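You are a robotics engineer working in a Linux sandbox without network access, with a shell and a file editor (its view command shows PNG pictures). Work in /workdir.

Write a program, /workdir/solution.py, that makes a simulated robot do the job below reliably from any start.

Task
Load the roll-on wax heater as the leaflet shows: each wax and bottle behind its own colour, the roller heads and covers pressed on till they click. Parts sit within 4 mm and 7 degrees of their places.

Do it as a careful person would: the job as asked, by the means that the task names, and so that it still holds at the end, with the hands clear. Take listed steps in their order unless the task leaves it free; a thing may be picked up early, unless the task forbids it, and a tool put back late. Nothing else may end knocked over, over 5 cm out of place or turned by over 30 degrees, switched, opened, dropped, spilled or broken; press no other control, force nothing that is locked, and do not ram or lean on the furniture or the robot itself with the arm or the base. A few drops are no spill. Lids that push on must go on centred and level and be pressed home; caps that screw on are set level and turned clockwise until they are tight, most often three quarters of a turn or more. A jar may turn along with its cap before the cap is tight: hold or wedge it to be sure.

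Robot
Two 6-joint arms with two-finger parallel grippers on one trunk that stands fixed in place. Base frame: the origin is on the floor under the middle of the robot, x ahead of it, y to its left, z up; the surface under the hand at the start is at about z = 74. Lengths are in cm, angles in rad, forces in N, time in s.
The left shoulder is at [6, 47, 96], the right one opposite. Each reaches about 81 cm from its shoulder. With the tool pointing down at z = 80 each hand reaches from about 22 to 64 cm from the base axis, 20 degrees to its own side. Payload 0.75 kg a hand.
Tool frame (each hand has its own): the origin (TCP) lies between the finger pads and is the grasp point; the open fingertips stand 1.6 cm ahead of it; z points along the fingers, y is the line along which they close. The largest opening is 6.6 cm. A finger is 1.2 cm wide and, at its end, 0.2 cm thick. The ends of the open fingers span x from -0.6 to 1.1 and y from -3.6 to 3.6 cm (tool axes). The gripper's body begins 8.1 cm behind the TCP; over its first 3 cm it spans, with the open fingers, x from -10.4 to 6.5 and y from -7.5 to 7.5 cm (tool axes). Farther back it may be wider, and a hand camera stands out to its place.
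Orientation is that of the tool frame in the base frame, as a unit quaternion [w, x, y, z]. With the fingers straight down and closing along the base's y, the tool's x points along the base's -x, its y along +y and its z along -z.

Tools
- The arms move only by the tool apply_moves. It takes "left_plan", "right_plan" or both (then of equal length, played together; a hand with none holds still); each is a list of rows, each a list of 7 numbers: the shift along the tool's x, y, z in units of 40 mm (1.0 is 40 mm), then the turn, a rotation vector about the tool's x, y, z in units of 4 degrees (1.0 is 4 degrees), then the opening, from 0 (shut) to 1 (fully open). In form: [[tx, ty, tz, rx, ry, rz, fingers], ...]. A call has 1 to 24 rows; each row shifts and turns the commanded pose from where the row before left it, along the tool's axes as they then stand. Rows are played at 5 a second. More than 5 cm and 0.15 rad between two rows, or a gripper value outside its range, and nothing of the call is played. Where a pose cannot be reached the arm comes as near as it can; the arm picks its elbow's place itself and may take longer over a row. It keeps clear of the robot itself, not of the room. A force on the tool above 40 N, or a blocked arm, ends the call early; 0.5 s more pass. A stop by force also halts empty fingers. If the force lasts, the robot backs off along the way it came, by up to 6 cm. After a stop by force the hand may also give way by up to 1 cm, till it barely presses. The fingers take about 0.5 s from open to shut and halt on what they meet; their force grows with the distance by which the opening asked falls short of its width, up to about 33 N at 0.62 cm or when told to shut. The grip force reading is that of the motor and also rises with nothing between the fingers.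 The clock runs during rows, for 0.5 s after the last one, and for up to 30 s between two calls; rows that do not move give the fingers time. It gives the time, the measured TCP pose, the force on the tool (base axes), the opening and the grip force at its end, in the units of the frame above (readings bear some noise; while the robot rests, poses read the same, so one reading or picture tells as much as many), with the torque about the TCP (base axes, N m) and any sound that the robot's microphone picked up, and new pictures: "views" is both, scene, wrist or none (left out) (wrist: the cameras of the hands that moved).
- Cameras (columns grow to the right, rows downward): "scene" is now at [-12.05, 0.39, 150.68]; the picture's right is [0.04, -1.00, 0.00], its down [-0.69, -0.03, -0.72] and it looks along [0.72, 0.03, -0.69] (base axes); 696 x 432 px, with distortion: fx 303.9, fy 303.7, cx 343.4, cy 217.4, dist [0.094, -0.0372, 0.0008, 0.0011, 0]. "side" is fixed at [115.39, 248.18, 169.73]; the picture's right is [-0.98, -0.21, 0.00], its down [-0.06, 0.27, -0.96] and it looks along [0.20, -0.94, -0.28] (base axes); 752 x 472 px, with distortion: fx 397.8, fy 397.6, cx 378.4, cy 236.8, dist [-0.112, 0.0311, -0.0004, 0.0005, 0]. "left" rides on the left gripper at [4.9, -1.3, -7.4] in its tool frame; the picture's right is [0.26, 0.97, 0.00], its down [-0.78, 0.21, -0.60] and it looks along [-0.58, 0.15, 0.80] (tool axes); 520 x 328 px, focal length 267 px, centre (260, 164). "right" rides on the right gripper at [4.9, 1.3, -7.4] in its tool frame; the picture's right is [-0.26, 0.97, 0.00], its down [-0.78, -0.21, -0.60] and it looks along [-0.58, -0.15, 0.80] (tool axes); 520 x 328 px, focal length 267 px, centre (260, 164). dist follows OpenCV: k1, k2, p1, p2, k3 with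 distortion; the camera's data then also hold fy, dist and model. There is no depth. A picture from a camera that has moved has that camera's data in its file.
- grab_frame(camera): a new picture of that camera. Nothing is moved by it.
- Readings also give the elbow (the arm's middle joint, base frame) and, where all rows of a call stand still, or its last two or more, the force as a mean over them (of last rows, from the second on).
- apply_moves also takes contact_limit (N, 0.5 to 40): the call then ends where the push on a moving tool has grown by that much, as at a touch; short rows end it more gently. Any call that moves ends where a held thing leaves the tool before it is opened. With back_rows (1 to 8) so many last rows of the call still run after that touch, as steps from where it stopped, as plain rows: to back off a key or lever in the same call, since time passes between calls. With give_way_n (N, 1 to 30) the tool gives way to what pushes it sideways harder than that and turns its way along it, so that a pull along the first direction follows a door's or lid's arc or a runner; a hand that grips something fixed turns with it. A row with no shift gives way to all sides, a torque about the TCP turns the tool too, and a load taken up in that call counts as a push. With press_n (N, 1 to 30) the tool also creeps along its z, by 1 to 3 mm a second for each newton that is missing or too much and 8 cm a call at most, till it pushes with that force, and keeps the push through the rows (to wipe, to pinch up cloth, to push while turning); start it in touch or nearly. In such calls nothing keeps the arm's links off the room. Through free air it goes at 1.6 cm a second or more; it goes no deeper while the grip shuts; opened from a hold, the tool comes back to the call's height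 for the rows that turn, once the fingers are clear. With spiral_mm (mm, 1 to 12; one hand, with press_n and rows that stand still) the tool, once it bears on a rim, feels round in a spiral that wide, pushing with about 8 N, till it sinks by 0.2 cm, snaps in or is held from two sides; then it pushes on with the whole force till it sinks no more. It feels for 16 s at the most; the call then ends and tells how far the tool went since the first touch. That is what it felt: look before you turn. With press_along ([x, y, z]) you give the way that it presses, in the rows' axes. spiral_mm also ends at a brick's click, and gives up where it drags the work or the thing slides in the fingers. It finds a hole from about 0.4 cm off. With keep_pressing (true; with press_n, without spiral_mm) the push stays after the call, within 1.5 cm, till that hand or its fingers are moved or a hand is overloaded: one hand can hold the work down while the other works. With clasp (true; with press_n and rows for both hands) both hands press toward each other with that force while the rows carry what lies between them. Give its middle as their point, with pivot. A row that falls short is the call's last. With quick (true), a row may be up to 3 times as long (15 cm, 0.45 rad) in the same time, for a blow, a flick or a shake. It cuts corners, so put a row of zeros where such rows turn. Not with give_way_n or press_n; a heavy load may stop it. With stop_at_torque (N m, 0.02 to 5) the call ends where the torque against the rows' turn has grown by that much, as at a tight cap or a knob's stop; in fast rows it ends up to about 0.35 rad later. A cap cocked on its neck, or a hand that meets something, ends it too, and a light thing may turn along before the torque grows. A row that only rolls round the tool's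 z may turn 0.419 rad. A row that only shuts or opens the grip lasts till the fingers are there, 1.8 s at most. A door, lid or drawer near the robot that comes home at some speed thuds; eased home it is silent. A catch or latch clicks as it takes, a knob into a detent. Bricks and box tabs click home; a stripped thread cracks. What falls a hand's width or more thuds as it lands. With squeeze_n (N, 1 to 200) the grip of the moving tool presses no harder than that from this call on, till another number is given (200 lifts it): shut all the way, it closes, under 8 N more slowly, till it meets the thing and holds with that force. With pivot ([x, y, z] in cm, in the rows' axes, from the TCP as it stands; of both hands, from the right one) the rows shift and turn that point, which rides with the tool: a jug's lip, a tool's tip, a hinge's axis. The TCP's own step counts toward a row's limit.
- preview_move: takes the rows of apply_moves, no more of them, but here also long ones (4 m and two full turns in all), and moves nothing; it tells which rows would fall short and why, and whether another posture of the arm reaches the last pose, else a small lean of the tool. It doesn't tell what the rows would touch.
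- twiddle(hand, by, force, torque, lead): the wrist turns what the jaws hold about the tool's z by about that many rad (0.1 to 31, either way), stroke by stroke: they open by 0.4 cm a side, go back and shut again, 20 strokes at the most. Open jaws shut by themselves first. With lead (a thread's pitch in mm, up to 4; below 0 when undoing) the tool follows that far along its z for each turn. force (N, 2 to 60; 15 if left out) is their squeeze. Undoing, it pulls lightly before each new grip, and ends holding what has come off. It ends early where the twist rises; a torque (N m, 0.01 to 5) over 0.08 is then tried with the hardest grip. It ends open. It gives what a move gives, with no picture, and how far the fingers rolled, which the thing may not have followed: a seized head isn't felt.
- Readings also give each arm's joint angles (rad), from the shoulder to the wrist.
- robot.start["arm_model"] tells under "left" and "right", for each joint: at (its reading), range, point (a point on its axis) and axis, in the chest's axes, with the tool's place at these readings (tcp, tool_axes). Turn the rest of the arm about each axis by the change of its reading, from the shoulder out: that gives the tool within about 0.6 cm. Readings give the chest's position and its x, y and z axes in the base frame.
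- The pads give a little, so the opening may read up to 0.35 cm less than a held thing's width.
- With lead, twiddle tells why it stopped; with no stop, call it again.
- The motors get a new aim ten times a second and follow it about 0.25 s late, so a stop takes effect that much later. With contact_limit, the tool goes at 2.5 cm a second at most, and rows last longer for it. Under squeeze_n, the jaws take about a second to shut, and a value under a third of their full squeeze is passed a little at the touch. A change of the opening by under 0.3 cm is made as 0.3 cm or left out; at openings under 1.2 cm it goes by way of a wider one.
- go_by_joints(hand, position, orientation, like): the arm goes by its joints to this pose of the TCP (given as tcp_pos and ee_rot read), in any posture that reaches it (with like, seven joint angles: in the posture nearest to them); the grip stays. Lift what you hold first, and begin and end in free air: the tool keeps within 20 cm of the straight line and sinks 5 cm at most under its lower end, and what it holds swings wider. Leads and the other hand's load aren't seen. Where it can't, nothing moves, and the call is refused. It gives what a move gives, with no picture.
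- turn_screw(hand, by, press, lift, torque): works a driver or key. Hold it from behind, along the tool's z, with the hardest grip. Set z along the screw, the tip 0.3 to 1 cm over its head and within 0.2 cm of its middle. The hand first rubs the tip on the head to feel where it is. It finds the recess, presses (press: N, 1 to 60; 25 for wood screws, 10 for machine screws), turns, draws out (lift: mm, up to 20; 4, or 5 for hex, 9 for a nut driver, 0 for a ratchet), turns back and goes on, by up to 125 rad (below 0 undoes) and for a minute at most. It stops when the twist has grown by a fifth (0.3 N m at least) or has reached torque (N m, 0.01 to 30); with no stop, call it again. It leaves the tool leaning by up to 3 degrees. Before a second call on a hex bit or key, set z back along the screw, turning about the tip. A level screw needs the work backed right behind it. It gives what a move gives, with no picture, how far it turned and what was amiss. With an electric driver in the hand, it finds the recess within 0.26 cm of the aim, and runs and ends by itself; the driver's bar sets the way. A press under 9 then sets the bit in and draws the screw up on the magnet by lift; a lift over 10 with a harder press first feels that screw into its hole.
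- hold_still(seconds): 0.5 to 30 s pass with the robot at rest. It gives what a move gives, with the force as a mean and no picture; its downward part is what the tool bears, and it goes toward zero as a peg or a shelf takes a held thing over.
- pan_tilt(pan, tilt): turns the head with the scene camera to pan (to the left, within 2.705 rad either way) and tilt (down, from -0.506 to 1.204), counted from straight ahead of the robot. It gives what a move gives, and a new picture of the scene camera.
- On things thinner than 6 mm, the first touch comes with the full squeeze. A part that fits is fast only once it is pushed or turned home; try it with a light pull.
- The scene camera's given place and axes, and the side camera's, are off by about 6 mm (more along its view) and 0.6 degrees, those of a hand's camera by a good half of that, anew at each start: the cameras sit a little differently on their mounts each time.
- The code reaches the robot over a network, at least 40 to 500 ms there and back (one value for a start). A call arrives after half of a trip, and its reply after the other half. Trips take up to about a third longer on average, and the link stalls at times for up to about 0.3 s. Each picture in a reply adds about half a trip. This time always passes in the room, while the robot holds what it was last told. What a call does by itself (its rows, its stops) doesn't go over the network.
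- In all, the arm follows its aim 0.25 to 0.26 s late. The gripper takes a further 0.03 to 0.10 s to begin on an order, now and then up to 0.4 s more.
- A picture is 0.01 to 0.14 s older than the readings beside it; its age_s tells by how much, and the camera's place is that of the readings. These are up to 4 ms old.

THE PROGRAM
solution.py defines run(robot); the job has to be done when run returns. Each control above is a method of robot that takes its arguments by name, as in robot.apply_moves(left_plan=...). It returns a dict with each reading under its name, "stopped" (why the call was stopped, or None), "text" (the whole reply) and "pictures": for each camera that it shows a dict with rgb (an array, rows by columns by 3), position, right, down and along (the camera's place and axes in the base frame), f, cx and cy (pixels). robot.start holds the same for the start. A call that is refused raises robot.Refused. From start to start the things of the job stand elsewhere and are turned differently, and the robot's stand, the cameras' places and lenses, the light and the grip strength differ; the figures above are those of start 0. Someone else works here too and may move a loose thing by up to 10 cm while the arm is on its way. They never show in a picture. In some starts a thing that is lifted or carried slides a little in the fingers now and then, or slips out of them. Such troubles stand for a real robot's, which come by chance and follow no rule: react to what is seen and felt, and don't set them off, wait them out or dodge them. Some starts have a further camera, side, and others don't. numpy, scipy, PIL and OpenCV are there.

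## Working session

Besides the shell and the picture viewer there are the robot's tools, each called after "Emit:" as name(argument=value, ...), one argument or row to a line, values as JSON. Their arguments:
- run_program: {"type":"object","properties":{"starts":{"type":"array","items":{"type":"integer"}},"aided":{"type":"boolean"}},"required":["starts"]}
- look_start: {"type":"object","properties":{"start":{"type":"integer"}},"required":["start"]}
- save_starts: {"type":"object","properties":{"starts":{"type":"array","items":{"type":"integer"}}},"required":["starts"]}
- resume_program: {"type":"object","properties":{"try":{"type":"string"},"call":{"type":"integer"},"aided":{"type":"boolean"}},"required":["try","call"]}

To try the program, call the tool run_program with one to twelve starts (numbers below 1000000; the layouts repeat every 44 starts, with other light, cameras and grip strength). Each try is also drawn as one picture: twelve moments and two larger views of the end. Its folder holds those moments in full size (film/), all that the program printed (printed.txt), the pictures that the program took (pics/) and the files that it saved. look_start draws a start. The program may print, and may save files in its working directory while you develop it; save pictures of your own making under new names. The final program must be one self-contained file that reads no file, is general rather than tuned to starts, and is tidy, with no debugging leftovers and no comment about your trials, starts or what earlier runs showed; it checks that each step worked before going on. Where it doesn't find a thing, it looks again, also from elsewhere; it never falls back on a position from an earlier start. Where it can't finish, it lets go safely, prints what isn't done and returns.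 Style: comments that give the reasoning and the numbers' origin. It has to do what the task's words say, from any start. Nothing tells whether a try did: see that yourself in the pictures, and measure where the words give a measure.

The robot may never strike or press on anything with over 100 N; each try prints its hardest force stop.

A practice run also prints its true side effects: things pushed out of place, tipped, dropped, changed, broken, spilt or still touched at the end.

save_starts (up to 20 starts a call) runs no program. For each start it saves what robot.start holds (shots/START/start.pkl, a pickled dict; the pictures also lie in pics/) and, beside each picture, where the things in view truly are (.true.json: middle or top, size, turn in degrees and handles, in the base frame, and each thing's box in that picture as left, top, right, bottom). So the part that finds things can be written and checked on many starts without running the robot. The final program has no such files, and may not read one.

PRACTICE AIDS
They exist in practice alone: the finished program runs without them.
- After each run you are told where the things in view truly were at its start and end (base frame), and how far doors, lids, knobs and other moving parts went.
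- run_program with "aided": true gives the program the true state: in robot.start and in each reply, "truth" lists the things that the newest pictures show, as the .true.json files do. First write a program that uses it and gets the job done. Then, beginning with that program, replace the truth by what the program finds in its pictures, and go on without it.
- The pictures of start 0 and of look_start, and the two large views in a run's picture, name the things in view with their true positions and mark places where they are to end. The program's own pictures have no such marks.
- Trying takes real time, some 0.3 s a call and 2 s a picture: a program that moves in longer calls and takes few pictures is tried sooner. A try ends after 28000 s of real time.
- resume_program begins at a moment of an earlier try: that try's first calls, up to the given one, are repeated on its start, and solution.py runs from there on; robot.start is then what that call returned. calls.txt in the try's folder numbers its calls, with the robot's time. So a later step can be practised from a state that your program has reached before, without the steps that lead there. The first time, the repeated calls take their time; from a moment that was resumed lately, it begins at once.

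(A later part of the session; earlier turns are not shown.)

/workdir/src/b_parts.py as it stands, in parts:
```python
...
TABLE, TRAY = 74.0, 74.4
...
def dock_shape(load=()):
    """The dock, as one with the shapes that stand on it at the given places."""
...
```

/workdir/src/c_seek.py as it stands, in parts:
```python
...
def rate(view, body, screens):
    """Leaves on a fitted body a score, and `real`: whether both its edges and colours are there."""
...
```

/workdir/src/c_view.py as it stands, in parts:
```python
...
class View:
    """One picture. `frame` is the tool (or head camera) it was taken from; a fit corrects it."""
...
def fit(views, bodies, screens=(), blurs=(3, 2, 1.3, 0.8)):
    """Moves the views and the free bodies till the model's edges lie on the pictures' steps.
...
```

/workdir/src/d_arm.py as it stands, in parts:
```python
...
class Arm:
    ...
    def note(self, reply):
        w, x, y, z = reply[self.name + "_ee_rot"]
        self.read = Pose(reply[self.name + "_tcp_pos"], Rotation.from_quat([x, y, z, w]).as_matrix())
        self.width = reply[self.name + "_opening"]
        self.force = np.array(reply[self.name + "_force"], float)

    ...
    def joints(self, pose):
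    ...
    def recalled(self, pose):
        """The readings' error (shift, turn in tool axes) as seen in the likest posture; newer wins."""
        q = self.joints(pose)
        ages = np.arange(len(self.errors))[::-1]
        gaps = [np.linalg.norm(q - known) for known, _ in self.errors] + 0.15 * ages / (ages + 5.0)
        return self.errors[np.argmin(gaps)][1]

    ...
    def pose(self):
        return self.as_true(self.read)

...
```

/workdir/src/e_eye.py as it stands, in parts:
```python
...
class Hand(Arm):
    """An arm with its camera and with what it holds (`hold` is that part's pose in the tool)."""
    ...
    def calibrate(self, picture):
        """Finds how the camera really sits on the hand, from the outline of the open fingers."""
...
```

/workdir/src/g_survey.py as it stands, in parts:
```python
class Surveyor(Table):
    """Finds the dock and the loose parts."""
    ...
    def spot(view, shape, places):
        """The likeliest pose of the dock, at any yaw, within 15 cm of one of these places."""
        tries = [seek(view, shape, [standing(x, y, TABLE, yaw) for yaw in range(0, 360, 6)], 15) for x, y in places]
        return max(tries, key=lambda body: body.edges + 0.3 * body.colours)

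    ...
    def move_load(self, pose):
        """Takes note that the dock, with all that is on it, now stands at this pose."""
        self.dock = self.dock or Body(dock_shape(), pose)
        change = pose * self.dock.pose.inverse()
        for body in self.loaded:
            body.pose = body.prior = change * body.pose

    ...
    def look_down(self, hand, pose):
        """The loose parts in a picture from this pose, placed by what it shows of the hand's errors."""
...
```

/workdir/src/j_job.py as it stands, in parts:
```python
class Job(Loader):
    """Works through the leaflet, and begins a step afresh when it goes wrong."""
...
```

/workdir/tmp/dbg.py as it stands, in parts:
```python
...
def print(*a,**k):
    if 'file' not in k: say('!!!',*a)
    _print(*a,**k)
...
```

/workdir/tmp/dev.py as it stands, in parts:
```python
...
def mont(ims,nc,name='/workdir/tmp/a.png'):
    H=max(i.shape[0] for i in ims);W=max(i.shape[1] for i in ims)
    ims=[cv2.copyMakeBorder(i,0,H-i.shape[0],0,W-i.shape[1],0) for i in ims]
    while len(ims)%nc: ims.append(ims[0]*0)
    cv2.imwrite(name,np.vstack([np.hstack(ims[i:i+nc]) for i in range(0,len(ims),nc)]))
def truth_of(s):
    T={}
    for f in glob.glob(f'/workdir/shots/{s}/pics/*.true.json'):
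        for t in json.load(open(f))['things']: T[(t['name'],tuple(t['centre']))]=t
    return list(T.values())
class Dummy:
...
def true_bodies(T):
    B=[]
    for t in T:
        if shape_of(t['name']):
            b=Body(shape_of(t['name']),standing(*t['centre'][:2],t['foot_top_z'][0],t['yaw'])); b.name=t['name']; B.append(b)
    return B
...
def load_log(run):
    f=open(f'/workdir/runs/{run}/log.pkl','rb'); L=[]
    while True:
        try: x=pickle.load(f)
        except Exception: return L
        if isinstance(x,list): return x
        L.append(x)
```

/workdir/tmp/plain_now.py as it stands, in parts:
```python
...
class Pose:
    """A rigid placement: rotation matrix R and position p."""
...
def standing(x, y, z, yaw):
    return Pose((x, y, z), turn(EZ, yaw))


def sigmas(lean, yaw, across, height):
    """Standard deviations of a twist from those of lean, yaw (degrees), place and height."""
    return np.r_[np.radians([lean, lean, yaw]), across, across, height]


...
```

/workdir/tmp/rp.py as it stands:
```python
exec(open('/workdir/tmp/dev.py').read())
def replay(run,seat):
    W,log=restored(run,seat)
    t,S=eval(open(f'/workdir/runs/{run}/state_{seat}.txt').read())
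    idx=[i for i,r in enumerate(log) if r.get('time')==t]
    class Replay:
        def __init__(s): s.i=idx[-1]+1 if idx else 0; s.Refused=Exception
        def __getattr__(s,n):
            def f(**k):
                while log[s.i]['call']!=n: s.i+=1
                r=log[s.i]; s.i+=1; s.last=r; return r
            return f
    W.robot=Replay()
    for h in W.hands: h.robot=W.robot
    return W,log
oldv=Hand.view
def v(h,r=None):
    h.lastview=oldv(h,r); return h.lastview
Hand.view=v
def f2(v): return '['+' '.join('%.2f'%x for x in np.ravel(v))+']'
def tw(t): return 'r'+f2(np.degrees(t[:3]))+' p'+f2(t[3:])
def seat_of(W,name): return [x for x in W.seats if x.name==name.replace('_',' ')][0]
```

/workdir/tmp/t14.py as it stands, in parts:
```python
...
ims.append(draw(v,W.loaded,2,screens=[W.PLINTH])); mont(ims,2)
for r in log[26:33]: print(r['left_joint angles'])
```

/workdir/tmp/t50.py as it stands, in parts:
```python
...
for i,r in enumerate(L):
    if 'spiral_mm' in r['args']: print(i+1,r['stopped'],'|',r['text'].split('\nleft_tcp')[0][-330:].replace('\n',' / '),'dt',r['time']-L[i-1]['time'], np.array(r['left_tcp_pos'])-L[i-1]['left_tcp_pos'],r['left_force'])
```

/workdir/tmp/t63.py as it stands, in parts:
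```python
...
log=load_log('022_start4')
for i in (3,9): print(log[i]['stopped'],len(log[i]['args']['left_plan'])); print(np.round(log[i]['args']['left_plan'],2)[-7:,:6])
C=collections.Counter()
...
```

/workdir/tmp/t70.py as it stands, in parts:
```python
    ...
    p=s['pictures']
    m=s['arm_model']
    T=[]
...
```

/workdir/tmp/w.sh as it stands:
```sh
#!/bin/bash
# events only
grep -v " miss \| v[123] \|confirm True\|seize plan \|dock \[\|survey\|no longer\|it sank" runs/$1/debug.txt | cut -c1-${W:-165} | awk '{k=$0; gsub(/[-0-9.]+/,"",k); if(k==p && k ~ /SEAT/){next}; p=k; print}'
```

Emit:
run_program(
  starts=[39,0,11,12,14,34],
  aided=true,
)

```text
start 39: the program ran to its end; ended at 28 s after 6 calls; force stops 0; side effects: none; picture: runs/034_start39/film.png
truly, at the start (base frame, cm): wax heater dock middle [49.9, 4.6, 75.7], turned 104.0 degrees; wax hand piece middle [51.1, 41.7, 78.7], turned -94.0 degrees; honey wax cartridge middle [58.0, -34.0, 79.7], turned -85.0 degrees; wax hand piece middle [58.0, 41.7, 78.7], turned -91.0 degrees; rose wax cartridge middle [64.9, -34.0, 79.7], turned -89.0 degrees; wax hand piece middle [64.9, 41.7, 78.7], turned -88.0 degrees; aloe wax cartridge middle [51.1, -34.0, 79.7], turned -93.0 degrees; wax cleanser bottle middle [44.2, 42.0, 79.2], turned -100.0 degrees; wax oil bottle middle [44.2, -34.3, 79.2], turned -80.0 degrees; roller head middle [44.2, -23.3, 75.8], turned -95.0 degrees; heater cover middle [44.2, 31.0, 77.4], turned -86.0 degrees; roller head middle [51.1, -23.3, 75.8], turned -89.0 degrees; heater cover middle [51.1, 31.0, 77.4], turned -91.0 degrees; roller head middle [58.0, -23.3, 75.8], turned -83.0 degrees; heater cover middle [58.0, 31.0, 77.4], turned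 -96.0 degrees; heater tray middle [54.5, 36.5, 74.6], turned -90.0 degrees
truly, at the end (base frame, cm): wax heater dock middle [49.9, 4.6, 75.7], turned 104.0 degrees; wax hand piece middle [51.1, 41.7, 78.7], turned -94.0 degrees; honey wax cartridge middle [58.0, -34.0, 79.7], turned -85.0 degrees; wax hand piece middle [58.0, 41.7, 78.7], turned -91.0 degrees; rose wax cartridge middle [64.9, -34.0, 79.7], turned -89.0 degrees; wax hand piece middle [64.9, 41.7, 78.7], turned -88.0 degrees; aloe wax cartridge middle [51.1, -34.0, 79.7], turned -93.0 degrees; wax cleanser bottle middle [44.2, 42.0, 79.2], turned -100.0 degrees; wax oil bottle middle [44.2, -34.3, 79.2], turned -80.0 degrees; roller head middle [44.2, -23.3, 75.8], turned -95.0 degrees; heater cover middle [44.2, 31.0, 77.4], turned -86.0 degrees; roller head middle [51.1, -23.3, 75.8], turned -89.0 degrees; heater cover middle [51.1, 31.0, 77.4], turned -91.0 degrees; roller head middle [58.0, -23.3, 75.8], turned -83.0 degrees; heater cover middle [58.0, 31.0, 77.4], turned -96.0 degrees; heater tray middle [54.5, 36.5, 74.6], turned -90.0 degrees
 spot [48.77 2.98] 103.9 sup 0.69/190 e 0.40 c 0.93 2.0s
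 spot [48.68 4.34] 103.6 sup 0.77/195 e 0.39 c 1.00 1.8s
ERR [-0.27 -0.27] 0.5 calls 6

start 0: the program ran to its end; ended at 27 s after 6 calls; force stops 0; side effects: none; picture: runs/034_start0/film.png
truly, at the start (base frame, cm): wax heater dock middle [50.2, -6.1, 75.7], turned 23.0 degrees; wax hand piece middle [48.4, 31.3, 78.7], turned -90.0 degrees; honey wax cartridge middle [58.0, -44.2, 79.7], turned -87.0 degrees; wax hand piece middle [55.3, 31.8, 78.7], turned -87.0 degrees; rose wax cartridge middle [64.9, -44.4, 79.7], turned -91.0 degrees; wax hand piece middle [62.2, 32.2, 78.7], turned -84.0 degrees; aloe wax cartridge middle [51.1, -43.9, 79.7], turned -95.0 degrees; wax cleanser bottle middle [41.5, 31.2, 79.2], turned -96.0 degrees; wax oil bottle middle [44.2, -43.9, 79.2], turned -82.0 degrees; roller head middle [44.6, -32.9, 75.8], turned -97.0 degrees; heater cover middle [42.2, 20.2, 77.4], turned -82.0 degrees; roller head middle [51.5, -33.2, 75.8], turned -91.0 degrees; heater cover middle [49.1, 20.7, 77.4], turned -87.0 degrees; roller head middle [58.4, -33.5, 75.8], turned -85.0 degrees; heater cover middle [56.0, 21.1, 77.4], turned -92.0 degrees; heater tray middle [52.1, 26.4, 74.6], turned -86.0 degrees
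truly, at the end (base frame, cm): wax heater dock middle [50.2, -6.1, 75.7], turned 23.0 degrees; wax hand piece middle [48.4, 31.3, 78.7], turned -90.0 degrees; honey wax cartridge middle [58.0, -44.2, 79.7], turned -87.0 degrees; wax hand piece middle [55.3, 31.8, 78.7], turned -87.0 degrees; rose wax cartridge middle [64.9, -44.4, 79.7], turned -91.0 degrees; wax hand piece middle [62.2, 32.2, 78.7], turned -84.0 degrees; aloe wax cartridge middle [51.1, -43.9, 79.7], turned -95.0 degrees; wax cleanser bottle middle [41.5, 31.2, 79.2], turned -96.0 degrees; wax oil bottle middle [44.2, -43.9, 79.2], turned -82.0 degrees; roller head middle [44.6, -32.9, 75.8], turned -97.0 degrees; heater cover middle [42.2, 20.2, 77.4], turned -82.0 degrees; roller head middle [51.5, -33.2, 75.8], turned -91.0 degrees; heater cover middle [49.1, 20.7, 77.4], turned -87.0 degrees; roller head middle [58.4, -33.5, 75.8], turned -85.0 degrees; heater cover middle [56.0, 21.1, 77.4], turned -92.0 degrees; wax tray middle [54.7, -38.5, 74.6], turned -92.0 degrees
 spot [51.15 -7.81] 21.2 sup 0.67/156 e 0.33 c 0.81 1.8s
 spot [49.75 -5.85] 25.8 sup 0.72/167 e 0.40 c 0.96 1.8s
ERR [0.15 -0.11] 0.4 calls 6

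start 11: the program ran to its end; ended at 25 s after 6 calls; force stops 0; side effects: none; picture: runs/034_start11/film.png
truly, at the start (base frame, cm): wax heater dock middle [56.2, 6.8, 75.7], turned -30.0 degrees; wax hand piece middle [56.1, 46.7, 78.7], turned -94.0 degrees; honey wax cartridge middle [63.0, -29.0, 79.7], turned -85.0 degrees; wax hand piece middle [63.0, 46.7, 78.7], turned -91.0 degrees; rose wax cartridge middle [69.9, -29.0, 79.7], turned -89.0 degrees; wax hand piece middle [69.9, 46.7, 78.7], turned -88.0 degrees; aloe wax cartridge middle [56.1, -29.0, 79.7], turned -93.0 degrees; wax cleanser bottle middle [49.2, 47.0, 79.2], turned -100.0 degrees; wax oil bottle middle [49.2, -29.3, 79.2], turned -80.0 degrees; roller head middle [49.2, -18.3, 75.8], turned -95.0 degrees; heater cover middle [49.2, 36.0, 77.4], turned -86.0 degrees; roller head middle [56.1, -18.3, 75.8], turned -89.0 degrees; heater cover middle [56.1, 36.0, 77.4], turned -91.0 degrees; roller head middle [63.0, -18.3, 75.8], turned -83.0 degrees; heater cover middle [63.0, 36.0, 77.4], turned -96.0 degrees; wax tray middle [59.5, -23.5, 74.6], turned -90.0 degrees
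truly, at the end (base frame, cm): wax heater dock middle [56.2, 6.8, 75.7], turned -30.0 degrees; wax hand piece middle [56.1, 46.7, 78.7], turned -94.0 degrees; honey wax cartridge middle [63.0, -29.0, 79.7], turned -85.0 degrees; wax hand piece middle [63.0, 46.7, 78.7], turned -91.0 degrees; rose wax cartridge middle [69.9, -29.0, 79.7], turned -89.0 degrees; wax hand piece middle [69.9, 46.7, 78.7], turned -88.0 degrees; aloe wax cartridge middle [56.1, -29.0, 79.7], turned -93.0 degrees; wax cleanser bottle middle [49.2, 47.0, 79.2], turned -100.0 degrees; wax oil bottle middle [49.2, -29.3, 79.2], turned -80.0 degrees; roller head middle [49.2, -18.3, 75.8], turned -95.0 degrees; heater cover middle [49.2, 36.0, 77.4], turned -86.0 degrees; roller head middle [56.1, -18.3, 75.8], turned -89.0 degrees; heater cover middle [56.1, 36.0, 77.4], turned -91.0 degrees; roller head middle [63.0, -18.3, 75.8], turned -83.0 degrees; heater cover middle [63.0, 36.0, 77.4], turned -96.0 degrees
 spot [54.92 6.43] -29.4 sup 0.78/204 e 0.47 c 0.91 2.0s
 spot [57.55 3.64] -33.0 sup 0.69/197 e 0.41 c 0.84 1.8s
ERR [0.19 0.38] 0.4 calls 6

start 12: the program ran to its end; ended at 28 s after 6 calls; force stops 0; side effects: none; picture: runs/034_start12/film.png
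truly, at the start (base frame, cm): wax heater dock middle [51.3, -7.0, 75.7], turned -21.0 degrees; wax hand piece middle [51.1, 31.7, 78.7], turned -94.0 degrees; honey wax cartridge middle [55.1, -44.1, 79.7], turned -91.0 degrees; wax hand piece middle [58.0, 31.7, 78.7], turned -91.0 degrees; rose wax cartridge middle [62.0, -44.8, 79.7], turned -95.0 degrees; wax hand piece middle [64.9, 31.7, 78.7], turned -88.0 degrees; aloe wax cartridge middle [48.2, -43.4, 79.7], turned -99.0 degrees; wax cleanser bottle middle [44.2, 32.0, 79.2], turned -100.0 degrees; wax oil bottle middle [41.3, -42.9, 79.2], turned -86.0 degrees; roller head middle [42.5, -32.0, 75.8], turned -101.0 degrees; heater cover middle [44.2, 21.0, 77.4], turned -86.0 degrees; roller head middle [49.4, -32.7, 75.8], turned -95.0 degrees; heater cover middle [51.1, 21.0, 77.4], turned -91.0 degrees; roller head middle [56.2, -33.5, 75.8], turned -89.0 degrees; heater cover middle [58.0, 21.0, 77.4], turned -96.0 degrees; heater tray middle [54.5, 26.5, 74.6], turned -90.0 degrees
truly, at the end (base frame, cm): wax heater dock middle [51.3, -7.0, 75.7], turned -21.0 degrees; wax hand piece middle [51.1, 31.7, 78.7], turned -94.0 degrees; honey wax cartridge middle [55.1, -44.1, 79.7], turned -91.0 degrees; wax hand piece middle [58.0, 31.7, 78.7], turned -91.0 degrees; rose wax cartridge middle [62.0, -44.8, 79.7], turned -95.0 degrees; wax hand piece middle [64.9, 31.7, 78.7], turned -88.0 degrees; aloe wax cartridge middle [48.2, -43.4, 79.7], turned -99.0 degrees; wax cleanser bottle middle [44.2, 32.0, 79.2], turned -100.0 degrees; wax oil bottle middle [41.3, -42.9, 79.2], turned -86.0 degrees; roller head middle [42.5, -32.0, 75.8], turned -101.0 degrees; heater cover middle [44.2, 21.0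, 77.4], turned -86.0 degrees; roller head middle [49.4, -32.7, 75.8], turned -95.0 degrees; heater cover middle [51.1, 21.0, 77.4], turned -91.0 degrees; roller head middle [56.2, -33.5, 75.8], turned -89.0 degrees; heater cover middle [58.0, 21.0, 77.4], turned -96.0 degrees; wax tray middle [52.2, -38.3, 74.6], turned -96.0 degrees
 spot [52.88 -6.36] -18.6 sup 0.76/167 e 0.40 c 0.89 1.7s
 spot [52.50 -7.59] -22.7 sup 0.73/232 e 0.38 c 0.94 1.8s
ERR [0.34 0.15] 0.0 calls 6

start 14: the program ran to its end; ended at 26 s after 6 calls; force stops 0; side effects: none; picture: runs/034_start14/film.png
truly, at the start (base frame, cm): wax heater dock middle [54.3, 14.2, 75.7], turned -99.0 degrees; wax hand piece middle [51.1, 51.7, 78.7], turned -94.0 degrees; honey wax cartridge middle [58.0, -24.0, 79.7], turned -85.0 degrees; wax hand piece middle [58.0, 51.7, 78.7], turned -91.0 degrees; rose wax cartridge middle [64.9, -24.0, 79.7], turned -89.0 degrees; wax hand piece middle [64.9, 51.7, 78.7], turned -88.0 degrees; aloe wax cartridge middle [51.1, -24.0, 79.7], turned -93.0 degrees; wax cleanser bottle middle [44.2, 52.0, 79.2], turned -100.0 degrees; wax oil bottle middle [44.2, -24.3, 79.2], turned -80.0 degrees; roller head middle [44.2, -13.3, 75.8], turned -95.0 degrees; heater cover middle [44.2, 41.0, 77.4], turned -86.0 degrees; roller head middle [51.1, -13.3, 75.8], turned -89.0 degrees; heater cover middle [51.1, 41.0, 77.4], turned -91.0 degrees; roller head middle [58.0, -13.3, 75.8], turned -83.0 degrees; heater cover middle [58.0, 41.0, 77.4], turned -96.0 degrees; wax tray middle [54.5, -18.5, 74.6], turned -90.0 degrees
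truly, at the end (base frame, cm): wax heater dock middle [54.3, 14.2, 75.7], turned -99.0 degrees; wax hand piece middle [51.1, 51.7, 78.7], turned -94.0 degrees; honey wax cartridge middle [58.0, -24.0, 79.7], turned -85.0 degrees; wax hand piece middle [58.0, 51.7, 78.7], turned -91.0 degrees; rose wax cartridge middle [64.9, -24.0, 79.7], turned -89.0 degrees; wax hand piece middle [64.9, 51.7, 78.7], turned -88.0 degrees; aloe wax cartridge middle [51.1, -24.0, 79.7], turned -93.0 degrees; wax cleanser bottle middle [44.2, 52.0, 79.2], turned -100.0 degrees; wax oil bottle middle [44.2, -24.3, 79.2], turned -80.0 degrees; roller head middle [44.2, -13.3, 75.8], turned -95.0 degrees; heater cover middle [44.2, 41.0, 77.4], turned -86.0 degrees; roller head middle [51.1, -13.3, 75.8], turned -89.0 degrees; heater cover middle [51.1, 41.0, 77.4], turned -91.0 degrees; roller head middle [58.0, -13.3, 75.8], turned -83.0 degrees; heater cover middle [58.0, 41.0, 77.4], turned -96.0 degrees; heater tray middle [54.5, 46.5, 74.6], turned -90.0 degrees
 spot [58.12 16.00] -101.4 sup 0.59/278 e 0.34 c 0.87 2.0s
 spot [54.90 15.19] -99.7 sup 0.68/166 e 0.41 c 0.96 1.9s
ERR [0.64 -0.29] 0.0 calls 6

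start 34: the program ran to its end; ended at 26 s after 6 calls; force stops 0; side effects: none; picture: runs/034_start34/film.png
truly, at the start (base frame, cm): wax heater dock middle [51.9, 17.1, 75.7], turned -42.0 degrees; wax hand piece middle [50.1, 51.6, 78.7], turned -94.0 degrees; honey wax cartridge middle [52.8, -23.7, 79.7], turned -88.0 degrees; wax hand piece middle [57.0, 51.6, 78.7], turned -91.0 degrees; rose wax cartridge middle [59.7, -24.0, 79.7], turned -92.0 degrees; wax hand piece middle [63.9, 51.7, 78.7], turned -88.0 degrees; aloe wax cartridge middle [45.9, -23.4, 79.7], turned -96.0 degrees; wax cleanser bottle middle [43.2, 51.9, 79.2], turned -100.0 degrees; wax oil bottle middle [39.0, -23.4, 79.2], turned -83.0 degrees; roller head middle [39.5, -12.4, 75.8], turned -98.0 degrees; heater cover middle [43.3, 40.9, 77.4], turned -86.0 degrees; roller head middle [46.4, -12.7, 75.8], turned -92.0 degrees; heater cover middle [50.2, 40.9, 77.4], turned -91.0 degrees; roller head middle [53.3, -13.0, 75.8], turned -86.0 degrees; heater cover middle [57.1, 40.9, 77.4], turned -96.0 degrees; wax tray middle [49.5, -18.1, 74.6], turned -93.0 degrees
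truly, at the end (base frame, cm): wax heater dock middle [51.9, 17.1, 75.7], turned -42.0 degrees; wax hand piece middle [50.1, 51.6, 78.7], turned -94.0 degrees; honey wax cartridge middle [52.8, -23.7, 79.7], turned -88.0 degrees; wax hand piece middle [57.0, 51.6, 78.7], turned -91.0 degrees; rose wax cartridge middle [59.7, -24.0, 79.7], turned -92.0 degrees; wax hand piece middle [63.9, 51.7, 78.7], turned -88.0 degrees; aloe wax cartridge middle [45.9, -23.4, 79.7], turned -96.0 degrees; wax cleanser bottle middle [43.2, 51.9, 79.2], turned -100.0 degrees; wax oil bottle middle [39.0, -23.4, 79.2], turned -83.0 degrees; roller head middle [39.5, -12.4, 75.8], turned -98.0 degrees; heater cover middle [43.3, 40.9, 77.4], turned -86.0 degrees; roller head middle [46.4, -12.7, 75.8], turned -92.0 degrees; heater cover middle [50.2, 40.9, 77.4], turned -91.0 degrees; roller head middle [53.3, -13.0, 75.8], turned -86.0 degrees; heater cover middle [57.1, 40.9, 77.4], turned -96.0 degrees; heater tray middle [53.5, 46.4, 74.6], turned -90.0 degrees
 spot [51.18 15.68] -42.3 sup 0.73/182 e 0.43 c 0.92 1.9s
 spot [51.34 18.69] -37.8 sup 0.72/115 e 0.37 c 0.74 1.7s
ERR [-0.33 0.18] 1.0 calls 6
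```

```bash
cd /workdir && cat > tmp/t71.py <<'E'
exec(open('/workdir/tmp/rp.py').read())
shape=dock_shape()
for s in (39,0,11,12,14,34):
    st=pickle.load(open(f'/workdir/shots/{s}/start.pkl','rb')); rob=Dummy(st)
    H={n:Hand(rob,n) for n in ('left','right')}
    for n,h in H.items(): h.calibrate(st['pictures'][n])
    for r in load_log(f'034_start{s}'):
        for n in r.get('pictures',{}):
            H[n].note(r); t=[t for t in r['truth'] if 'dock' in t['name']][0]
            out=[]
            for off in ((23,0),(-23,0),(0,23),(0,-23),(0,38),(0,-38)):
                view=H[n].view(r); place=np.array(t['centre'][:2])+off
                d=Surveyor.spot(view,shape,[place]); d.spread=sigmas(0.05,10,5,0.03)
                fit([view],[d],blurs=(5,3.5,2.3,1.5,1)); ok=rate(view,d,())
                out.append('%s s%.2f e%.2f c%.2f d%.0f'%('REAL' if ok else '-',d.support,d.edges,d.colours,np.linalg.norm(d.pose.p[:2]-t['centre'][:2])))
            print(s,n,' | '.join(out),flush=True)
E
timeout 550 python3 tmp/t71.py; tmp/w.sh 033_start38 | cut -c1-260
```

```text
39 left - s0.24 e0.01 c0.04 d8 | - s0.57 e0.06 c0.33 d18 | - s0.20 e0.06 c0.10 d27 | - s0.27 e0.04 c0.26 d32 | - s0.31 e0.11 c0.33 d30 | - s0.25 e0.05 c0.30 d27
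39 right - s0.44 e0.09 c0.00 d34 | - s0.33 e0.00 c0.22 d11 | - s0.40 e0.05 c0.30 d24 | - s0.24 e0.05 c0.09 d27 | - s0.68 e0.13 c0.94 d46 | - s0.26 e0.01 c0.23 d30
0 left - s0.47 e0.10 c0.00 d40 | - s0.30 e0.01 c0.05 d9 | - s0.31 e0.06 c0.14 d27 | - s0.41 e0.05 c0.23 d16 | - s0.36 e0.08 c0.74 d52 | - s0.00 e0.00 c0.00 d53
0 right - s0.32 e0.12 c0.21 d15 | - s0.39 e0.07 c0.00 d16 | - s0.28 e0.06 c0.06 d14 | - s0.41 e0.19 c0.00 d17 | - s0.65 e0.50 c0.00 d45 | - s0.20 e0.03 c0.00 d36
11 left - s0.46 e0.13 c0.00 d39 | - s0.38 e0.19 c0.50 d18 | - s0.38 e0.13 c0.00 d25 | - s0.39 e0.05 c0.02 d14 | - s0.38 e0.09 c0.00 d39 | - s0.56 e0.15 c0.00 d52
11 right - s0.30 e0.03 c0.00 d26 | - s0.30 e0.03 c0.13 d13 | - s0.38 e0.13 c0.12 d30 | - s0.28 e0.05 c0.08 d6 | - s0.43 e0.10 c0.57 d50 | - s0.23 e0.03 c0.04 d42
12 left - s0.34 e0.09 c0.14 d32 | - s0.20 e0.02 c0.07 d26 | - s0.24 e0.09 c0.19 d31 | - s0.40 e0.04 c0.20 d23 | - s0.31 e0.13 c0.46 d55 | - s0.00 e0.00 c0.00 d53
12 right - s0.31 e0.08 c0.13 d16 | - s0.35 e0.04 c0.10 d11 | - s0.36 e0.10 c0.17 d38 | - s0.29 e0.05 c0.23 d7 | - s0.35 e0.09 c0.15 d30 | - s0.21 e0.01 c0.03 d24
14 left - s0.35 e0.03 c0.10 d13 | - s0.26 e0.02 c0.06 d10 | - s0.40 e0.09 c0.25 d20 | - s0.27 e0.02 c0.32 d27 | - s0.33 e0.08 c0.61 d33 | - s0.32 e0.05 c0.47 d28
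14 right - s0.35 e0.03 c0.02 d30 | - s0.16 e0.01 c0.05 d14 | - s0.42 e0.10 c0.00 d12 | - s0.19 e0.03 c0.17 d35 | - s0.34 e0.05 c0.00 d23 | - s0.32 e0.04 c0.14 d33
34 left - s0.40 e0.08 c0.03 d13 | - s0.57 e0.28 c0.00 d21 | - s0.26 e0.02 c0.00 d23 | - s0.37 e0.09 c0.13 d18 | - s0.29 e0.10 c0.00 d33 | - s0.34 e0.03 c0.03 d29
34 right - s0.32 e0.03 c0.00 d28 | - s0.26 e0.01 c0.04 d9 | - s0.28 e0.03 c0.00 d27 | - s0.25 e0.02 c0.25 d33 | - s0.58 e0.31 c0.00 d49 | - s0.32 e0.03 c0.48 d52
#38 SEAT honey hand piece t 162.2 cpu 68
#65 SEAT rose hand piece t 231.8 cpu 74
#94 SEAT aloe hand piece t 306.4 cpu 82
#122 SEAT aloe cartridge t 380.8 cpu 89
#158 SEAT honey cartridge t 464.7 cpu 99
  #164 TROUBLE the right arm: stopped in row 4 (right hand): the held thing left the tool 
!!! honey cartridge: the right arm: stopped in row 4 (right hand): the held thing left the tool
  #169-171 inspect [62.93 -29.51 79.61] lean 1 sc 0.83 -> [62.46 -29.71 80.14] lean 0 sup 0.81 true [62.4, -29.3, 79.7] tilt 0 yaw -84.0
#244 SEAT rose cartridge t 641.8 cpu 126
#279 SEAT aloe roller head t 719.2 cpu 134
#307 SEAT rose roller head t 785.8 cpu 142
#335 SEAT honey roller head t 855.0 cpu 152
  #335 seize plan_move left [53.69 36.46 77.30] lean 0 tool tilt 0 w 3.8/5.6 true [53.8, 36.3, 77.4] tilt 0 yaw -91.0
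  #337 confirm False [('[46.79 36.40 77.32]', False)]
  #340-342 inspect [46.30 41.58 77.15] lean 1 sc 0.83 -> [46.22 40.79 76.78] lean 1 sup 0.74 true [46.1, 40.9, 77.4] tilt 0 yaw -87.0
  #343 confirm False [('[48.37 32.34 75.80]', True)]
  #348-350 inspect [56.29 32.08 75.53] lean 175 sc 0.52 -> None true [28.1, 0.2, 87.1] tilt 2 yaw -88.0
  #350-352 inspect [69.25 37.19 75.31] lean 111 sc 0.46 -> None true [63.0, -18.3, 75.8] tilt 0 yaw -83.0
  #354-356 inspect [45.67 44.63 75.33] lean 110 sc 0.60 -> None true [28.1, 0.2, 87.1] tilt 2 yaw -88.0
  #358-360 inspect [65.69 32.03 75.32] lean 111 sc 0.49 -> None true [63.0, -18.3, 75.8] tilt 0 yaw -83.0
  #361-363 inspect [76.33 25.76 76.70] lean 90 sc 0.55 -> None true [63.0, -18.3, 75.8] tilt 0 yaw -83.0
  #363-365 inspect [51.90 29.46 75.32] lean 111 sc 0.51 -> None true [28.1, 0.2, 87.1] tilt 2 yaw -88.0
  #368-370 inspect [60.27 54.16 76.70] lean 90 sc 0.48 -> None true [28.1, 0.2, 87.1] tilt 2 yaw -88.0
  #370-372 inspect [45.14 54.06 76.69] lean 90 sc 0.46 -> None true [28.1, 0.2, 87.1] tilt 2 yaw -88.0
  #374-376 inspect [39.85 47.71 75.31] lean 111 sc 0.50 -> None true [28.1, 0.2, 87.1] tilt 2 yaw -88.0
  #376-378 inspect [50.91 45.64 75.31] lean 111 sc 0.50 -> None true [28.1, 0.2, 87.1] tilt 2 yaw -88.0
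  #380 TROUBLE the left arm: out of reach 
!!! honey roller head: the left arm: out of reach
  #381 TROUBLE the left arm: out of reach 
!!! honey roller head: the left arm: out of reach
  #382 TROUBLE the left arm: out of reach 
!!! honey roller head: the left arm: out of reach
  #383 TROUBLE the left arm: out of reach 
!!! honey roller head: the left arm: out of reach
  #384 TROUBLE the left arm: out of reach 
!!! honey roller head: the left arm: out of reach
#384 SEAT aloe cover t 1258.2 cpu 398
#425 SEAT rose cover t 1365.9 cpu 415
#464 SEAT blue bottle t 1471.1 cpu 433
#490 SEAT purple bottle t 1539.1 cpu 442
#529 SEAT honey roller head t 1667.6 cpu 467
  #539-541 inspect [60.58 -20.33 75.32] lean 111 sc 0.63 -> [62.98 -18.53 76.38] lean 2 sup 0.71 true [63.0, -18.3, 75.8] tilt 0 yaw -83.0
!!! honey roller head: the roller head does not sit as it should
#628 SEAT honey cover t 1967.4 cpu 558
```

```bash
cd /workdir && grep -n "survey" runs/033_start38/debug.txt | cut -c1-900; sed -n '/^#335 SEAT/,/^#384 SEAT/p' runs/033_start38/debug.txt | tail -22 | cut -c1-420; cat > tmp/t72.py <<'E'
exec(open('/workdir/tmp/rp.py').read())
L=load_log('033_start38')
st=pickle.load(open(f'/workdir/shots/38/start.pkl','rb')); h=Hand(Dummy(st),'left')
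for i in range(376,388):
    r=L[i]; h.note(r) if 'left_tcp_pos' in r else None
    print(i+1,r['call'],[k for k in r['args'] if 'plan' in k],len(r['args'].get('left_plan',[])),f2(h.read.p),f2(np.degrees(h.joints(h.read))),f2(np.degrees(r['left_joint angles'])),r['text'][:260].split('time:')[0].replace('\n',' '))
E
python3 tmp/t72.py
```

```text
2:#13 survey [('[53.69 36.46]', 0.87), ('[60.47 36.52]', 0.85), ('[46.89 48.09]', 0.81), ('[53.95 47.17]', 0.8), ('[56.09 -29.29]', 0.8), ('[62.95 -29.74]', 0.79), ('[46.79 36.40]', 0.79), ('[60.98 47.21]', 0.79), ('[68.78 -30.01]', 0.79), ('[49.16 -29.14]', 0.78), ('[67.39 47.24]', 0.74), ('[48.87 -18.14]', 0.68), ('[48.37 32.34]', 0.64), ('[55.73 -18.51]', 0.64)] missing 0
#346 dock [26.90 0.75 74.00] -88.1 [([27.3, 0.2, 75.7], -89.0)]
  #348-350 inspect [56.29 32.08 75.53] lean 175 sc 0.52 -> None true [28.1, 0.2, 87.1] tilt 2 yaw -88.0
  #350-352 inspect [69.25 37.19 75.31] lean 111 sc 0.46 -> None true [63.0, -18.3, 75.8] tilt 0 yaw -83.0
  #354-356 inspect [45.67 44.63 75.33] lean 110 sc 0.60 -> None true [28.1, 0.2, 87.1] tilt 2 yaw -88.0
  #358-360 inspect [65.69 32.03 75.32] lean 111 sc 0.49 -> None true [63.0, -18.3, 75.8] tilt 0 yaw -83.0
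  #361-363 inspect [76.33 25.76 76.70] lean 90 sc 0.55 -> None true [63.0, -18.3, 75.8] tilt 0 yaw -83.0
  #363-365 inspect [51.90 29.46 75.32] lean 111 sc 0.51 -> None true [28.1, 0.2, 87.1] tilt 2 yaw -88.0
  #368-370 inspect [60.27 54.16 76.70] lean 90 sc 0.48 -> None true [28.1, 0.2, 87.1] tilt 2 yaw -88.0
  #370-372 inspect [45.14 54.06 76.69] lean 90 sc 0.46 -> None true [28.1, 0.2, 87.1] tilt 2 yaw -88.0
  #374-376 inspect [39.85 47.71 75.31] lean 111 sc 0.50 -> None true [28.1, 0.2, 87.1] tilt 2 yaw -88.0
  #376-378 inspect [50.91 45.64 75.31] lean 111 sc 0.50 -> None true [28.1, 0.2, 87.1] tilt 2 yaw -88.0
  #380 TROUBLE the left arm: out of reach 
!!! honey roller head: the left arm: out of reach
  #381 TROUBLE the left arm: out of reach 
!!! honey roller head: the left arm: out of reach
  #382 TROUBLE the left arm: out of reach 
!!! honey roller head: the left arm: out of reach
  #383 TROUBLE the left arm: out of reach 
!!! honey roller head: the left arm: out of reach
  #384 TROUBLE the left arm: out of reach 
!!! honey roller head: the left arm: out of reach
#384 SEAT aloe cover t 1258.2 cpu 398
377 apply_moves ['left_plan'] 19 [46.36 42.00 84.06] [-11.95 31.36 96.50 13.03 50.13 -63.90] [11.97 20.11 0.00 107.77 -13.12 50.08 64.00] 
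378 apply_moves ['left_plan'] 20 [46.21 51.83 87.18] [10.23 27.28 95.44 -8.53 54.14 61.08] [-10.31 16.10 0.00 106.68 8.59 54.09 -61.19] 
379 apply_moves ['left_plan'] 16 [17.86 27.32 97.19] [-53.31 -2.91 112.17 -6.50 82.07 -50.97] [53.29 -14.21 0.00 123.42 6.47 82.10 50.88] 
380 apply_moves ['left_plan'] 8 [12.57 35.39 90.88] [-75.00 -17.83 137.63 10.22 71.42 -93.46] [74.89 -28.99 0.00 148.80 -10.08 71.51 93.28] 
381 apply_moves ['left_plan'] 9 [12.57 35.41 90.87] [-74.98 -17.86 137.67 10.22 71.40 -93.45] [74.89 -28.99 0.00 148.80 -10.08 71.39 93.28] 
382 apply_moves ['left_plan'] 9 [12.56 35.42 90.86] [-75.00 -17.87 137.70 10.22 71.39 -93.48] [74.89 -29.11 0.00 148.91 -10.08 71.39 93.28] 
383 apply_moves ['left_plan'] 9 [12.56 35.43 90.85] [-75.00 -17.88 137.73 10.22 71.37 -93.47] [74.89 -29.11 0.00 148.91 -10.08 71.39 93.28] 
384 apply_moves ['left_plan'] 9 [12.56 35.44 90.84] [-74.99 -17.89 137.76 10.22 71.35 -93.47] [74.89 -29.11 0.00 148.91 -10.08 71.39 93.28] 
385 apply_moves ['left_plan'] 16 [45.91 37.18 88.55] [-21.08 32.93 84.85 16.05 70.02 58.76] [21.08 21.72 0.00 96.09 -16.10 70.02 -58.79] 
386 apply_moves ['left_plan'] 16 [46.06 42.26 82.62] [1.44 33.45 97.82 -22.33 49.33 103.65] [-1.38 22.17 0.00 109.09 22.29 49.27 -103.59] 
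387 apply_moves ['left_plan'] 6 [45.70 41.07 82.17] [0.41 34.99 96.60 -23.38 51.72 104.56] [-0.40 23.72 0.00 107.77 23.20 51.80 -104.51] 
388 apply_moves ['left_plan'] 14 [45.81 39.32 82.67] [-19.88 38.51 89.55 21.07 61.50 56.78] [19.82 27.22 0.00 100.78 -21.03 61.48 -56.89] 
```

```bash
cd /workdir && cat > tmp/t72.py <<'E'
exec(open('/workdir/tmp/rp.py').read())
L=load_log('033_start38')
for i in (379,380): print(L[i]['text'][:900]); print(np.array(L[i]['args']['left_plan']))
print(pickle.load(open(f'/workdir/shots/38/start.pkl','rb'))['arm_model']['left'])
# survey pictures
st=pickle.load(open(f'/workdir/shots/38/start.pkl','rb')); rob=Dummy(st)
H={n:Hand(rob,n) for n in ('left','right')}
for n,h in H.items(): h.calibrate(st['pictures'][n])
ims=[]
for i,r in enumerate(L[:13]):
    for n in r.get('pictures',{}):
        if n in H: ims.append(r['pictures'][n]['rgb'][::-1,::-1,::-1].copy()); cv2.putText(ims[-1],f'{i} {n}',(5,20),0,.6,(0,255,255),1)
mont(ims,3)
E
python3 tmp/t72.py
```

```text
time: 1254.5
left_tcp_pos: [12.57, 35.39, 90.88]
left_ee_rot: [0.071, -0.123, 0.984, 0.105]
left_force: [1.2, -1.8, 1.5]
left_ft_torque: [0.12, 0.08, 0.02]
left_opening: 6.6
left_gripper_force: 0.1
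left_joint angles: [1.307, -0.506, 0.0, 2.597, -0.176, 1.248, 1.628]
left_elbow: [3.6, 56.02, 125.09]
left hand out of reach, approached as far as the arm can: row 6 (row 6: the arm would meet the robot's body; short by 1.8 cm and 0.087 rad)
right_tcp_pos: [23.66, -51.98, 99.8]
right_ee_rot: [0.006, 0.0, 1.0, 0.005]
right_force: [0.6, 0.0, -0.1]
right_ft_torque: [0.02, 0.03, 0.01]
right_opening: 6.6
right_gripper_force: 0.1
right_joint angles: [-0.29, -0.579, 0.0, 2.304, 0.014, 1.41, -0.293]
right_elbow: [-5.0, -43.69, 124.41]
left joints allow a turn about the tool's z of: [4.538, -1.396]
chest position: [-0.02, 0.01, 96.0]
chest axes: [[1.0, 0.0, 0.0], [0.0, 1.0, 0.0], [0.0, 0.0, 1.0]]
head 
[[ 0.26  0.51  0.47 -0.73 -0.79 -0.99  1.  ]
 [ 0.21  0.45  0.45 -0.52 -0.93 -0.93  1.  ]
 [ 0.19  0.38  0.43 -0.28 -1.02 -0.87  1.  ]
 [ 0.19  0.32  0.39 -0.03 -1.05 -0.82  1.  ]
 [ 0.21  0.27  0.35  0.22 -1.02 -0.77  1.  ]
 [ 0.24  0.22  0.31  0.45 -0.93 -0.72  1.  ]
 [ 0.29  0.18  0.26  0.66 -0.8  -0.68  1.  ]
 [ 0.    0.    0.    0.    0.    0.    1.  ]]
time: 1255.5
left_tcp_pos: [12.57, 35.41, 90.87]
left_ee_rot: [0.071, -0.123, 0.984, 0.105]
left_force: [1.3, -3.1, 0.2]
left_ft_torque: [0.12, 0.07, 0.02]
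left_opening: 6.6
left_gripper_force: 0.0
left_joint angles: [1.307, -0.506, 0.0, 2.597, -0.176, 1.246, 1.628]
left_elbow: [3.6, 56.02, 125.09]
left hand out of reach, approached as far as the arm can: row 1 (row 1: the arm would meet the robot's body; short by 2.8 cm and 0.035 rad)
right_tcp_pos: [23.66, -51.98, 99.8]
right_ee_rot: [0.006, 0.0, 1.0, 0.005]
right_force: [-0.5, 0.0, -1.0]
right_ft_torque: [0.01, 0.02, -0.02]
right_opening: 6.6
right_gripper_force: 0.1
right_joint angles: [-0.29, -0.579, 0.0, 2.304, 0.014, 1.41, -0.293]
right_elbow: [-5.0, -43.69, 124.41]
left joints allow a turn about the tool's z of: [4.538, -1.396]
chest position: [-0.02, 0.01, 96.0]
chest axes: [[1.0, 0.0, 0.0], [0.0, 1.0, 0.0], [0.0, 0.0, 1.0]]
hea
[[-0.54  0.42 -0.09  0.28  0.28  0.44  1.  ]
 [-0.52  0.43 -0.11  0.28  0.28  0.44  1.  ]
 [-0.5   0.45 -0.13  0.28  0.28  0.44  1.  ]
 [-0.48  0.47 -0.16  0.28  0.28  0.44  1.  ]
 [-0.46  0.48 -0.18  0.28  0.28  0.44  1.  ]
 [-0.44  0.49 -0.2   0.28  0.28  0.44  1.  ]
 [-0.42  0.51 -0.22  0.28  0.28  0.44  1.  ]
 [-0.39  0.52 -0.24  0.28  0.28  0.44  1.  ]
 [ 0.    0.    0.    0.    0.    0.    1.  ]]
{'at': [0.70703, 0.13456, 0.00017, 1.63468, 0.00244, 1.38492, 0.70651], 'range': [[-3.05433, 3.05433], [-1.81514, 1.22173], [0.0, 0.0], [0.03491, 3.10669], [-3.05433, 3.05433], [-1.8326, 2.19911], [-3.05433, 3.05433]], 'point': [[6.0, 47.0, -4.81], [6.0, 47.0, 0.0], [6.0, 47.0, 0.0], [13.55, 40.55, 28.93], [28.46, 27.82, 24.99], [35.91, 21.45, 23.01], [35.79, 21.52, 12.54]], 'axis': [[0.0, 0.0, -1.0], [0.6495, 0.7603, 0.0], [0.0, 0.0, 0.0], [0.6495, 0.7603, 0.0], [-0.7454, 0.6368, 0.1972], [0.6492, 0.7606, -0.0023], [0.0111, -0.0064, 0.9999]], 'slides': [False, False, False, False, False, False, False], 'tcp': [35.7, 21.58, 3.04], 'tool_axes':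 [[-0.9999, -0.0008, 0.0103], [-0.0008, 1.0, 0.0064], [-0.0103, 0.0064, -0.9999]]}
```

View /workdir/tmp/a.png

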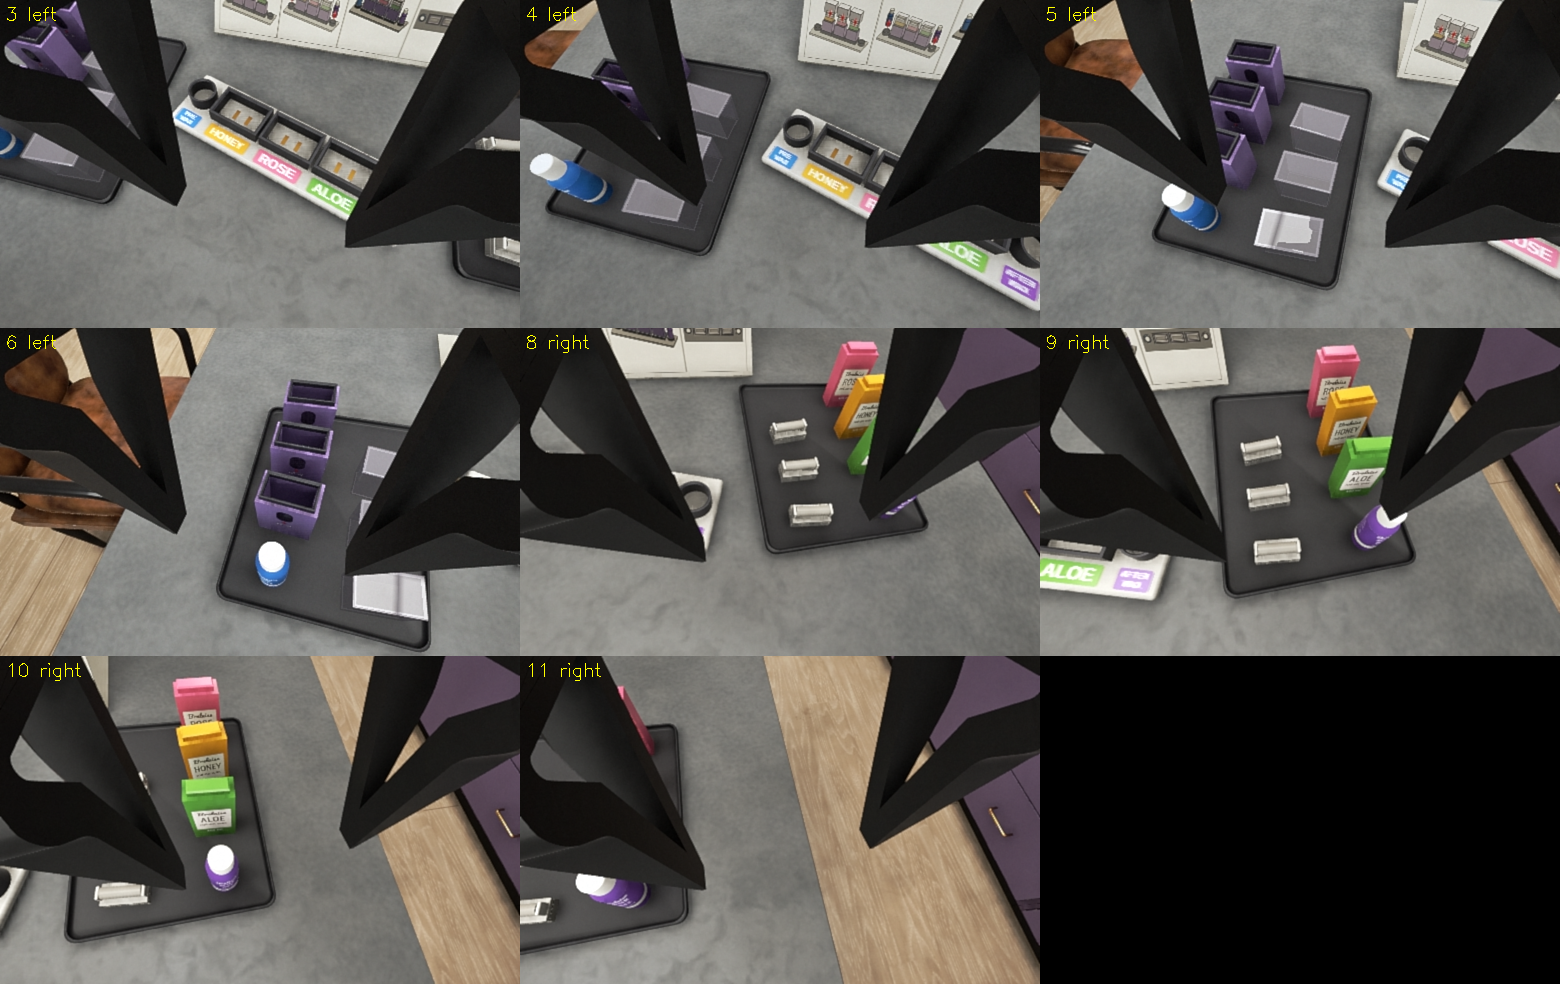

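```bash
cd /workdir && head -5 runs/033_start38/calls.txt | cut -c1-250; grep -h "survey" runs/0{29,33}_*/debug.txt | python3 -c "
import sys,re
for l in sys.stdin:
    sc=[float(x) for x in re.findall(r\"', ([0-9.]+)\)\",l)]
    print(l.split()[0],len(sc),sc[-5:])
"; du -sh runs | tail -1; df -h /workdir | tail -1
```

```text
1 3.7 s apply_moves
2 5.9 s apply_moves
3 7.3 s pan_tilt
4 16.4 s apply_moves
5 21.1 s apply_moves
#13 14 [0.75, 0.74, 0.73, 0.72, 0.68]
#13 14 [0.73, 0.72, 0.72, 0.69, 0.68]
#13 14 [0.76, 0.74, 0.74, 0.74, 0.74]
#13 14 [0.77, 0.76, 0.75, 0.73, 0.67]
#13 14 [0.77, 0.77, 0.77, 0.74, 0.72]
#13 14 [0.72, 0.71, 0.71, 0.7, 0.68]
#13 14 [0.76, 0.75, 0.75, 0.74, 0.69]
#13 14 [0.78, 0.76, 0.72, 0.7, 0.65]
#13 14 [0.77, 0.77, 0.75, 0.72, 0.72]
#13 14 [0.78, 0.76, 0.75, 0.74, 0.69]
#13 14 [0.75, 0.74, 0.74, 0.73, 0.71]
#13 14 [0.76, 0.76, 0.74, 0.73, 0.64]
#13 14 [0.77, 0.73, 0.72, 0.72, 0.71]
#13 14 [0.72, 0.72, 0.71, 0.68, 0.6]
#13 14 [0.78, 0.74, 0.68, 0.64, 0.64]
11G	runs
/dev/vda        252G   12G   70G  15% /
```

```bash
cd /workdir && cat tmp/both.sh; ls runs | tr '\n' ' ' | cut -c1-1800; cat > tmp/t73.py <<'E'
exec(open('/workdir/tmp/rp.py').read())
import os
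def head_log(run,n=40):
    f=open(f'/workdir/runs/{run}/log.pkl','rb'); L=[]
    for _ in range(n):
        try: x=pickle.load(f)
        except Exception: break
        if isinstance(x,list): return x[:n]
        L.append(x)
    return L
runs=sorted(r for r in os.listdir('runs') if r[:3] in('029','033','027','028','026','025','024') and int(r.split('start')[1])<39 and os.path.exists(f'runs/{r}/log.pkl'))
k=int(sys.argv[1]); out=[]
for run in runs[k::2]:
    s=int(run.split('start')[1]); L=head_log(run)
    if not any(r['call']=='pan_tilt' for r in L[:4]): continue
    st=pickle.load(open(f'/workdir/shots/{s}/start.pkl','rb')); W=Job(Dummy(st)); T=true_bodies(truth_of(s))
    p=[r for r in L if r['call']=='pan_tilt'][0]['pictures']['scene']
    view=View(p,Pose(p['position']),sigmas(.6,.6,.6,.6)); d=W.spot(view,dock_shape(),itertools.product((32,52),(-8,12))); W.move_load(standing(*d.pose.p[:2],TABLE,d.pose.yaw))
    F=[]
    for i,r in enumerate(L[:13]):
        for n in r.get('pictures',{}):
            if n=='scene': continue
            h=W.hands[n=='right']; h.note(r); h.error=h.recalled(h.read); W.travel=lambda *a,**k:r
            for b in W.look_down(h,None):
                idx=[x.kind.shape for x in W.seats].index(b.shape)
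                true=any(np.allclose(t.shape.size,b.shape.size) and np.linalg.norm(t.pose.p[:2]-b.pose.p[:2])<2.2 for t in T)
                F.append((i,idx,b.pose.p[:2].round(1).tolist(),round(float(b.score),2),round(float(b.support),2),round(float(b.edges),2),round(float(b.colours),2),true))
    out.append((run,F)); pickle.dump(out,open(f'tmp/sv{k}.pkl','wb'))
E
(timeout 560 python3 tmp/t73.py 0 & timeout 560 python3 tmp/t73.py 1; wait); ls -la tmp/sv?.pkl
```

```text
#!/bin/bash
f=$1; shift
OMP_NUM_THREADS=1 python3 $f 0 "$@" > tmp/o1 2>&1 & OMP_NUM_THREADS=1 python3 $f 1 "$@" > tmp/o2 2>&1; wait; cat tmp/o1 tmp/o2
003_start0 004_start0 005_start0 006_start0 007_start0 008_start1 008_start11 008_start14 008_start20 008_start3 008_start30 008_start32 008_start34 008_start5 008_start8 009_start0 010_start0 011_start0 012_start0 013_start0 014_start0 015_start0 016_start0 017_start1 017_start2 017_start3 017_start4 017_start5 017_start6 018_start1 018_start10 018_start11 018_start12 018_start13 018_start2 018_start4 018_start5 018_start6 018_start7 018_start8 018_start9 019_start14 019_start15 019_start16 019_start17 019_start18 019_start19 020_start5 021_start2 021_start3 021_start4 021_start6 022_start4 023_start4 024_start4 025_start4 026_start10 026_start7 026_start8 026_start9 027_start1 027_start12 028_start20 028_start21 028_start22 028_start23 028_start24 028_start25 028_start26 028_start27 028_start28 028_start29 028_start30 028_start31 029_start20 029_start23 029_start25 029_start26 029_start30 029_start31 029_start32 029_start33 030_start30 031_start30 032_start30 033_start1003 033_start2010 033_start34 033_start35 033_start36 033_start37 033_start38 033_start39 034_start0 034_start11 034_start12 034_start14 034_start34 034_start39 
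-rw-r--r-- 1 agent agent 40707 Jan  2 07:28 tmp/sv0.pkl
-rw-r--r-- 1 agent agent 37452 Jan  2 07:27 tmp/sv1.pkl
```

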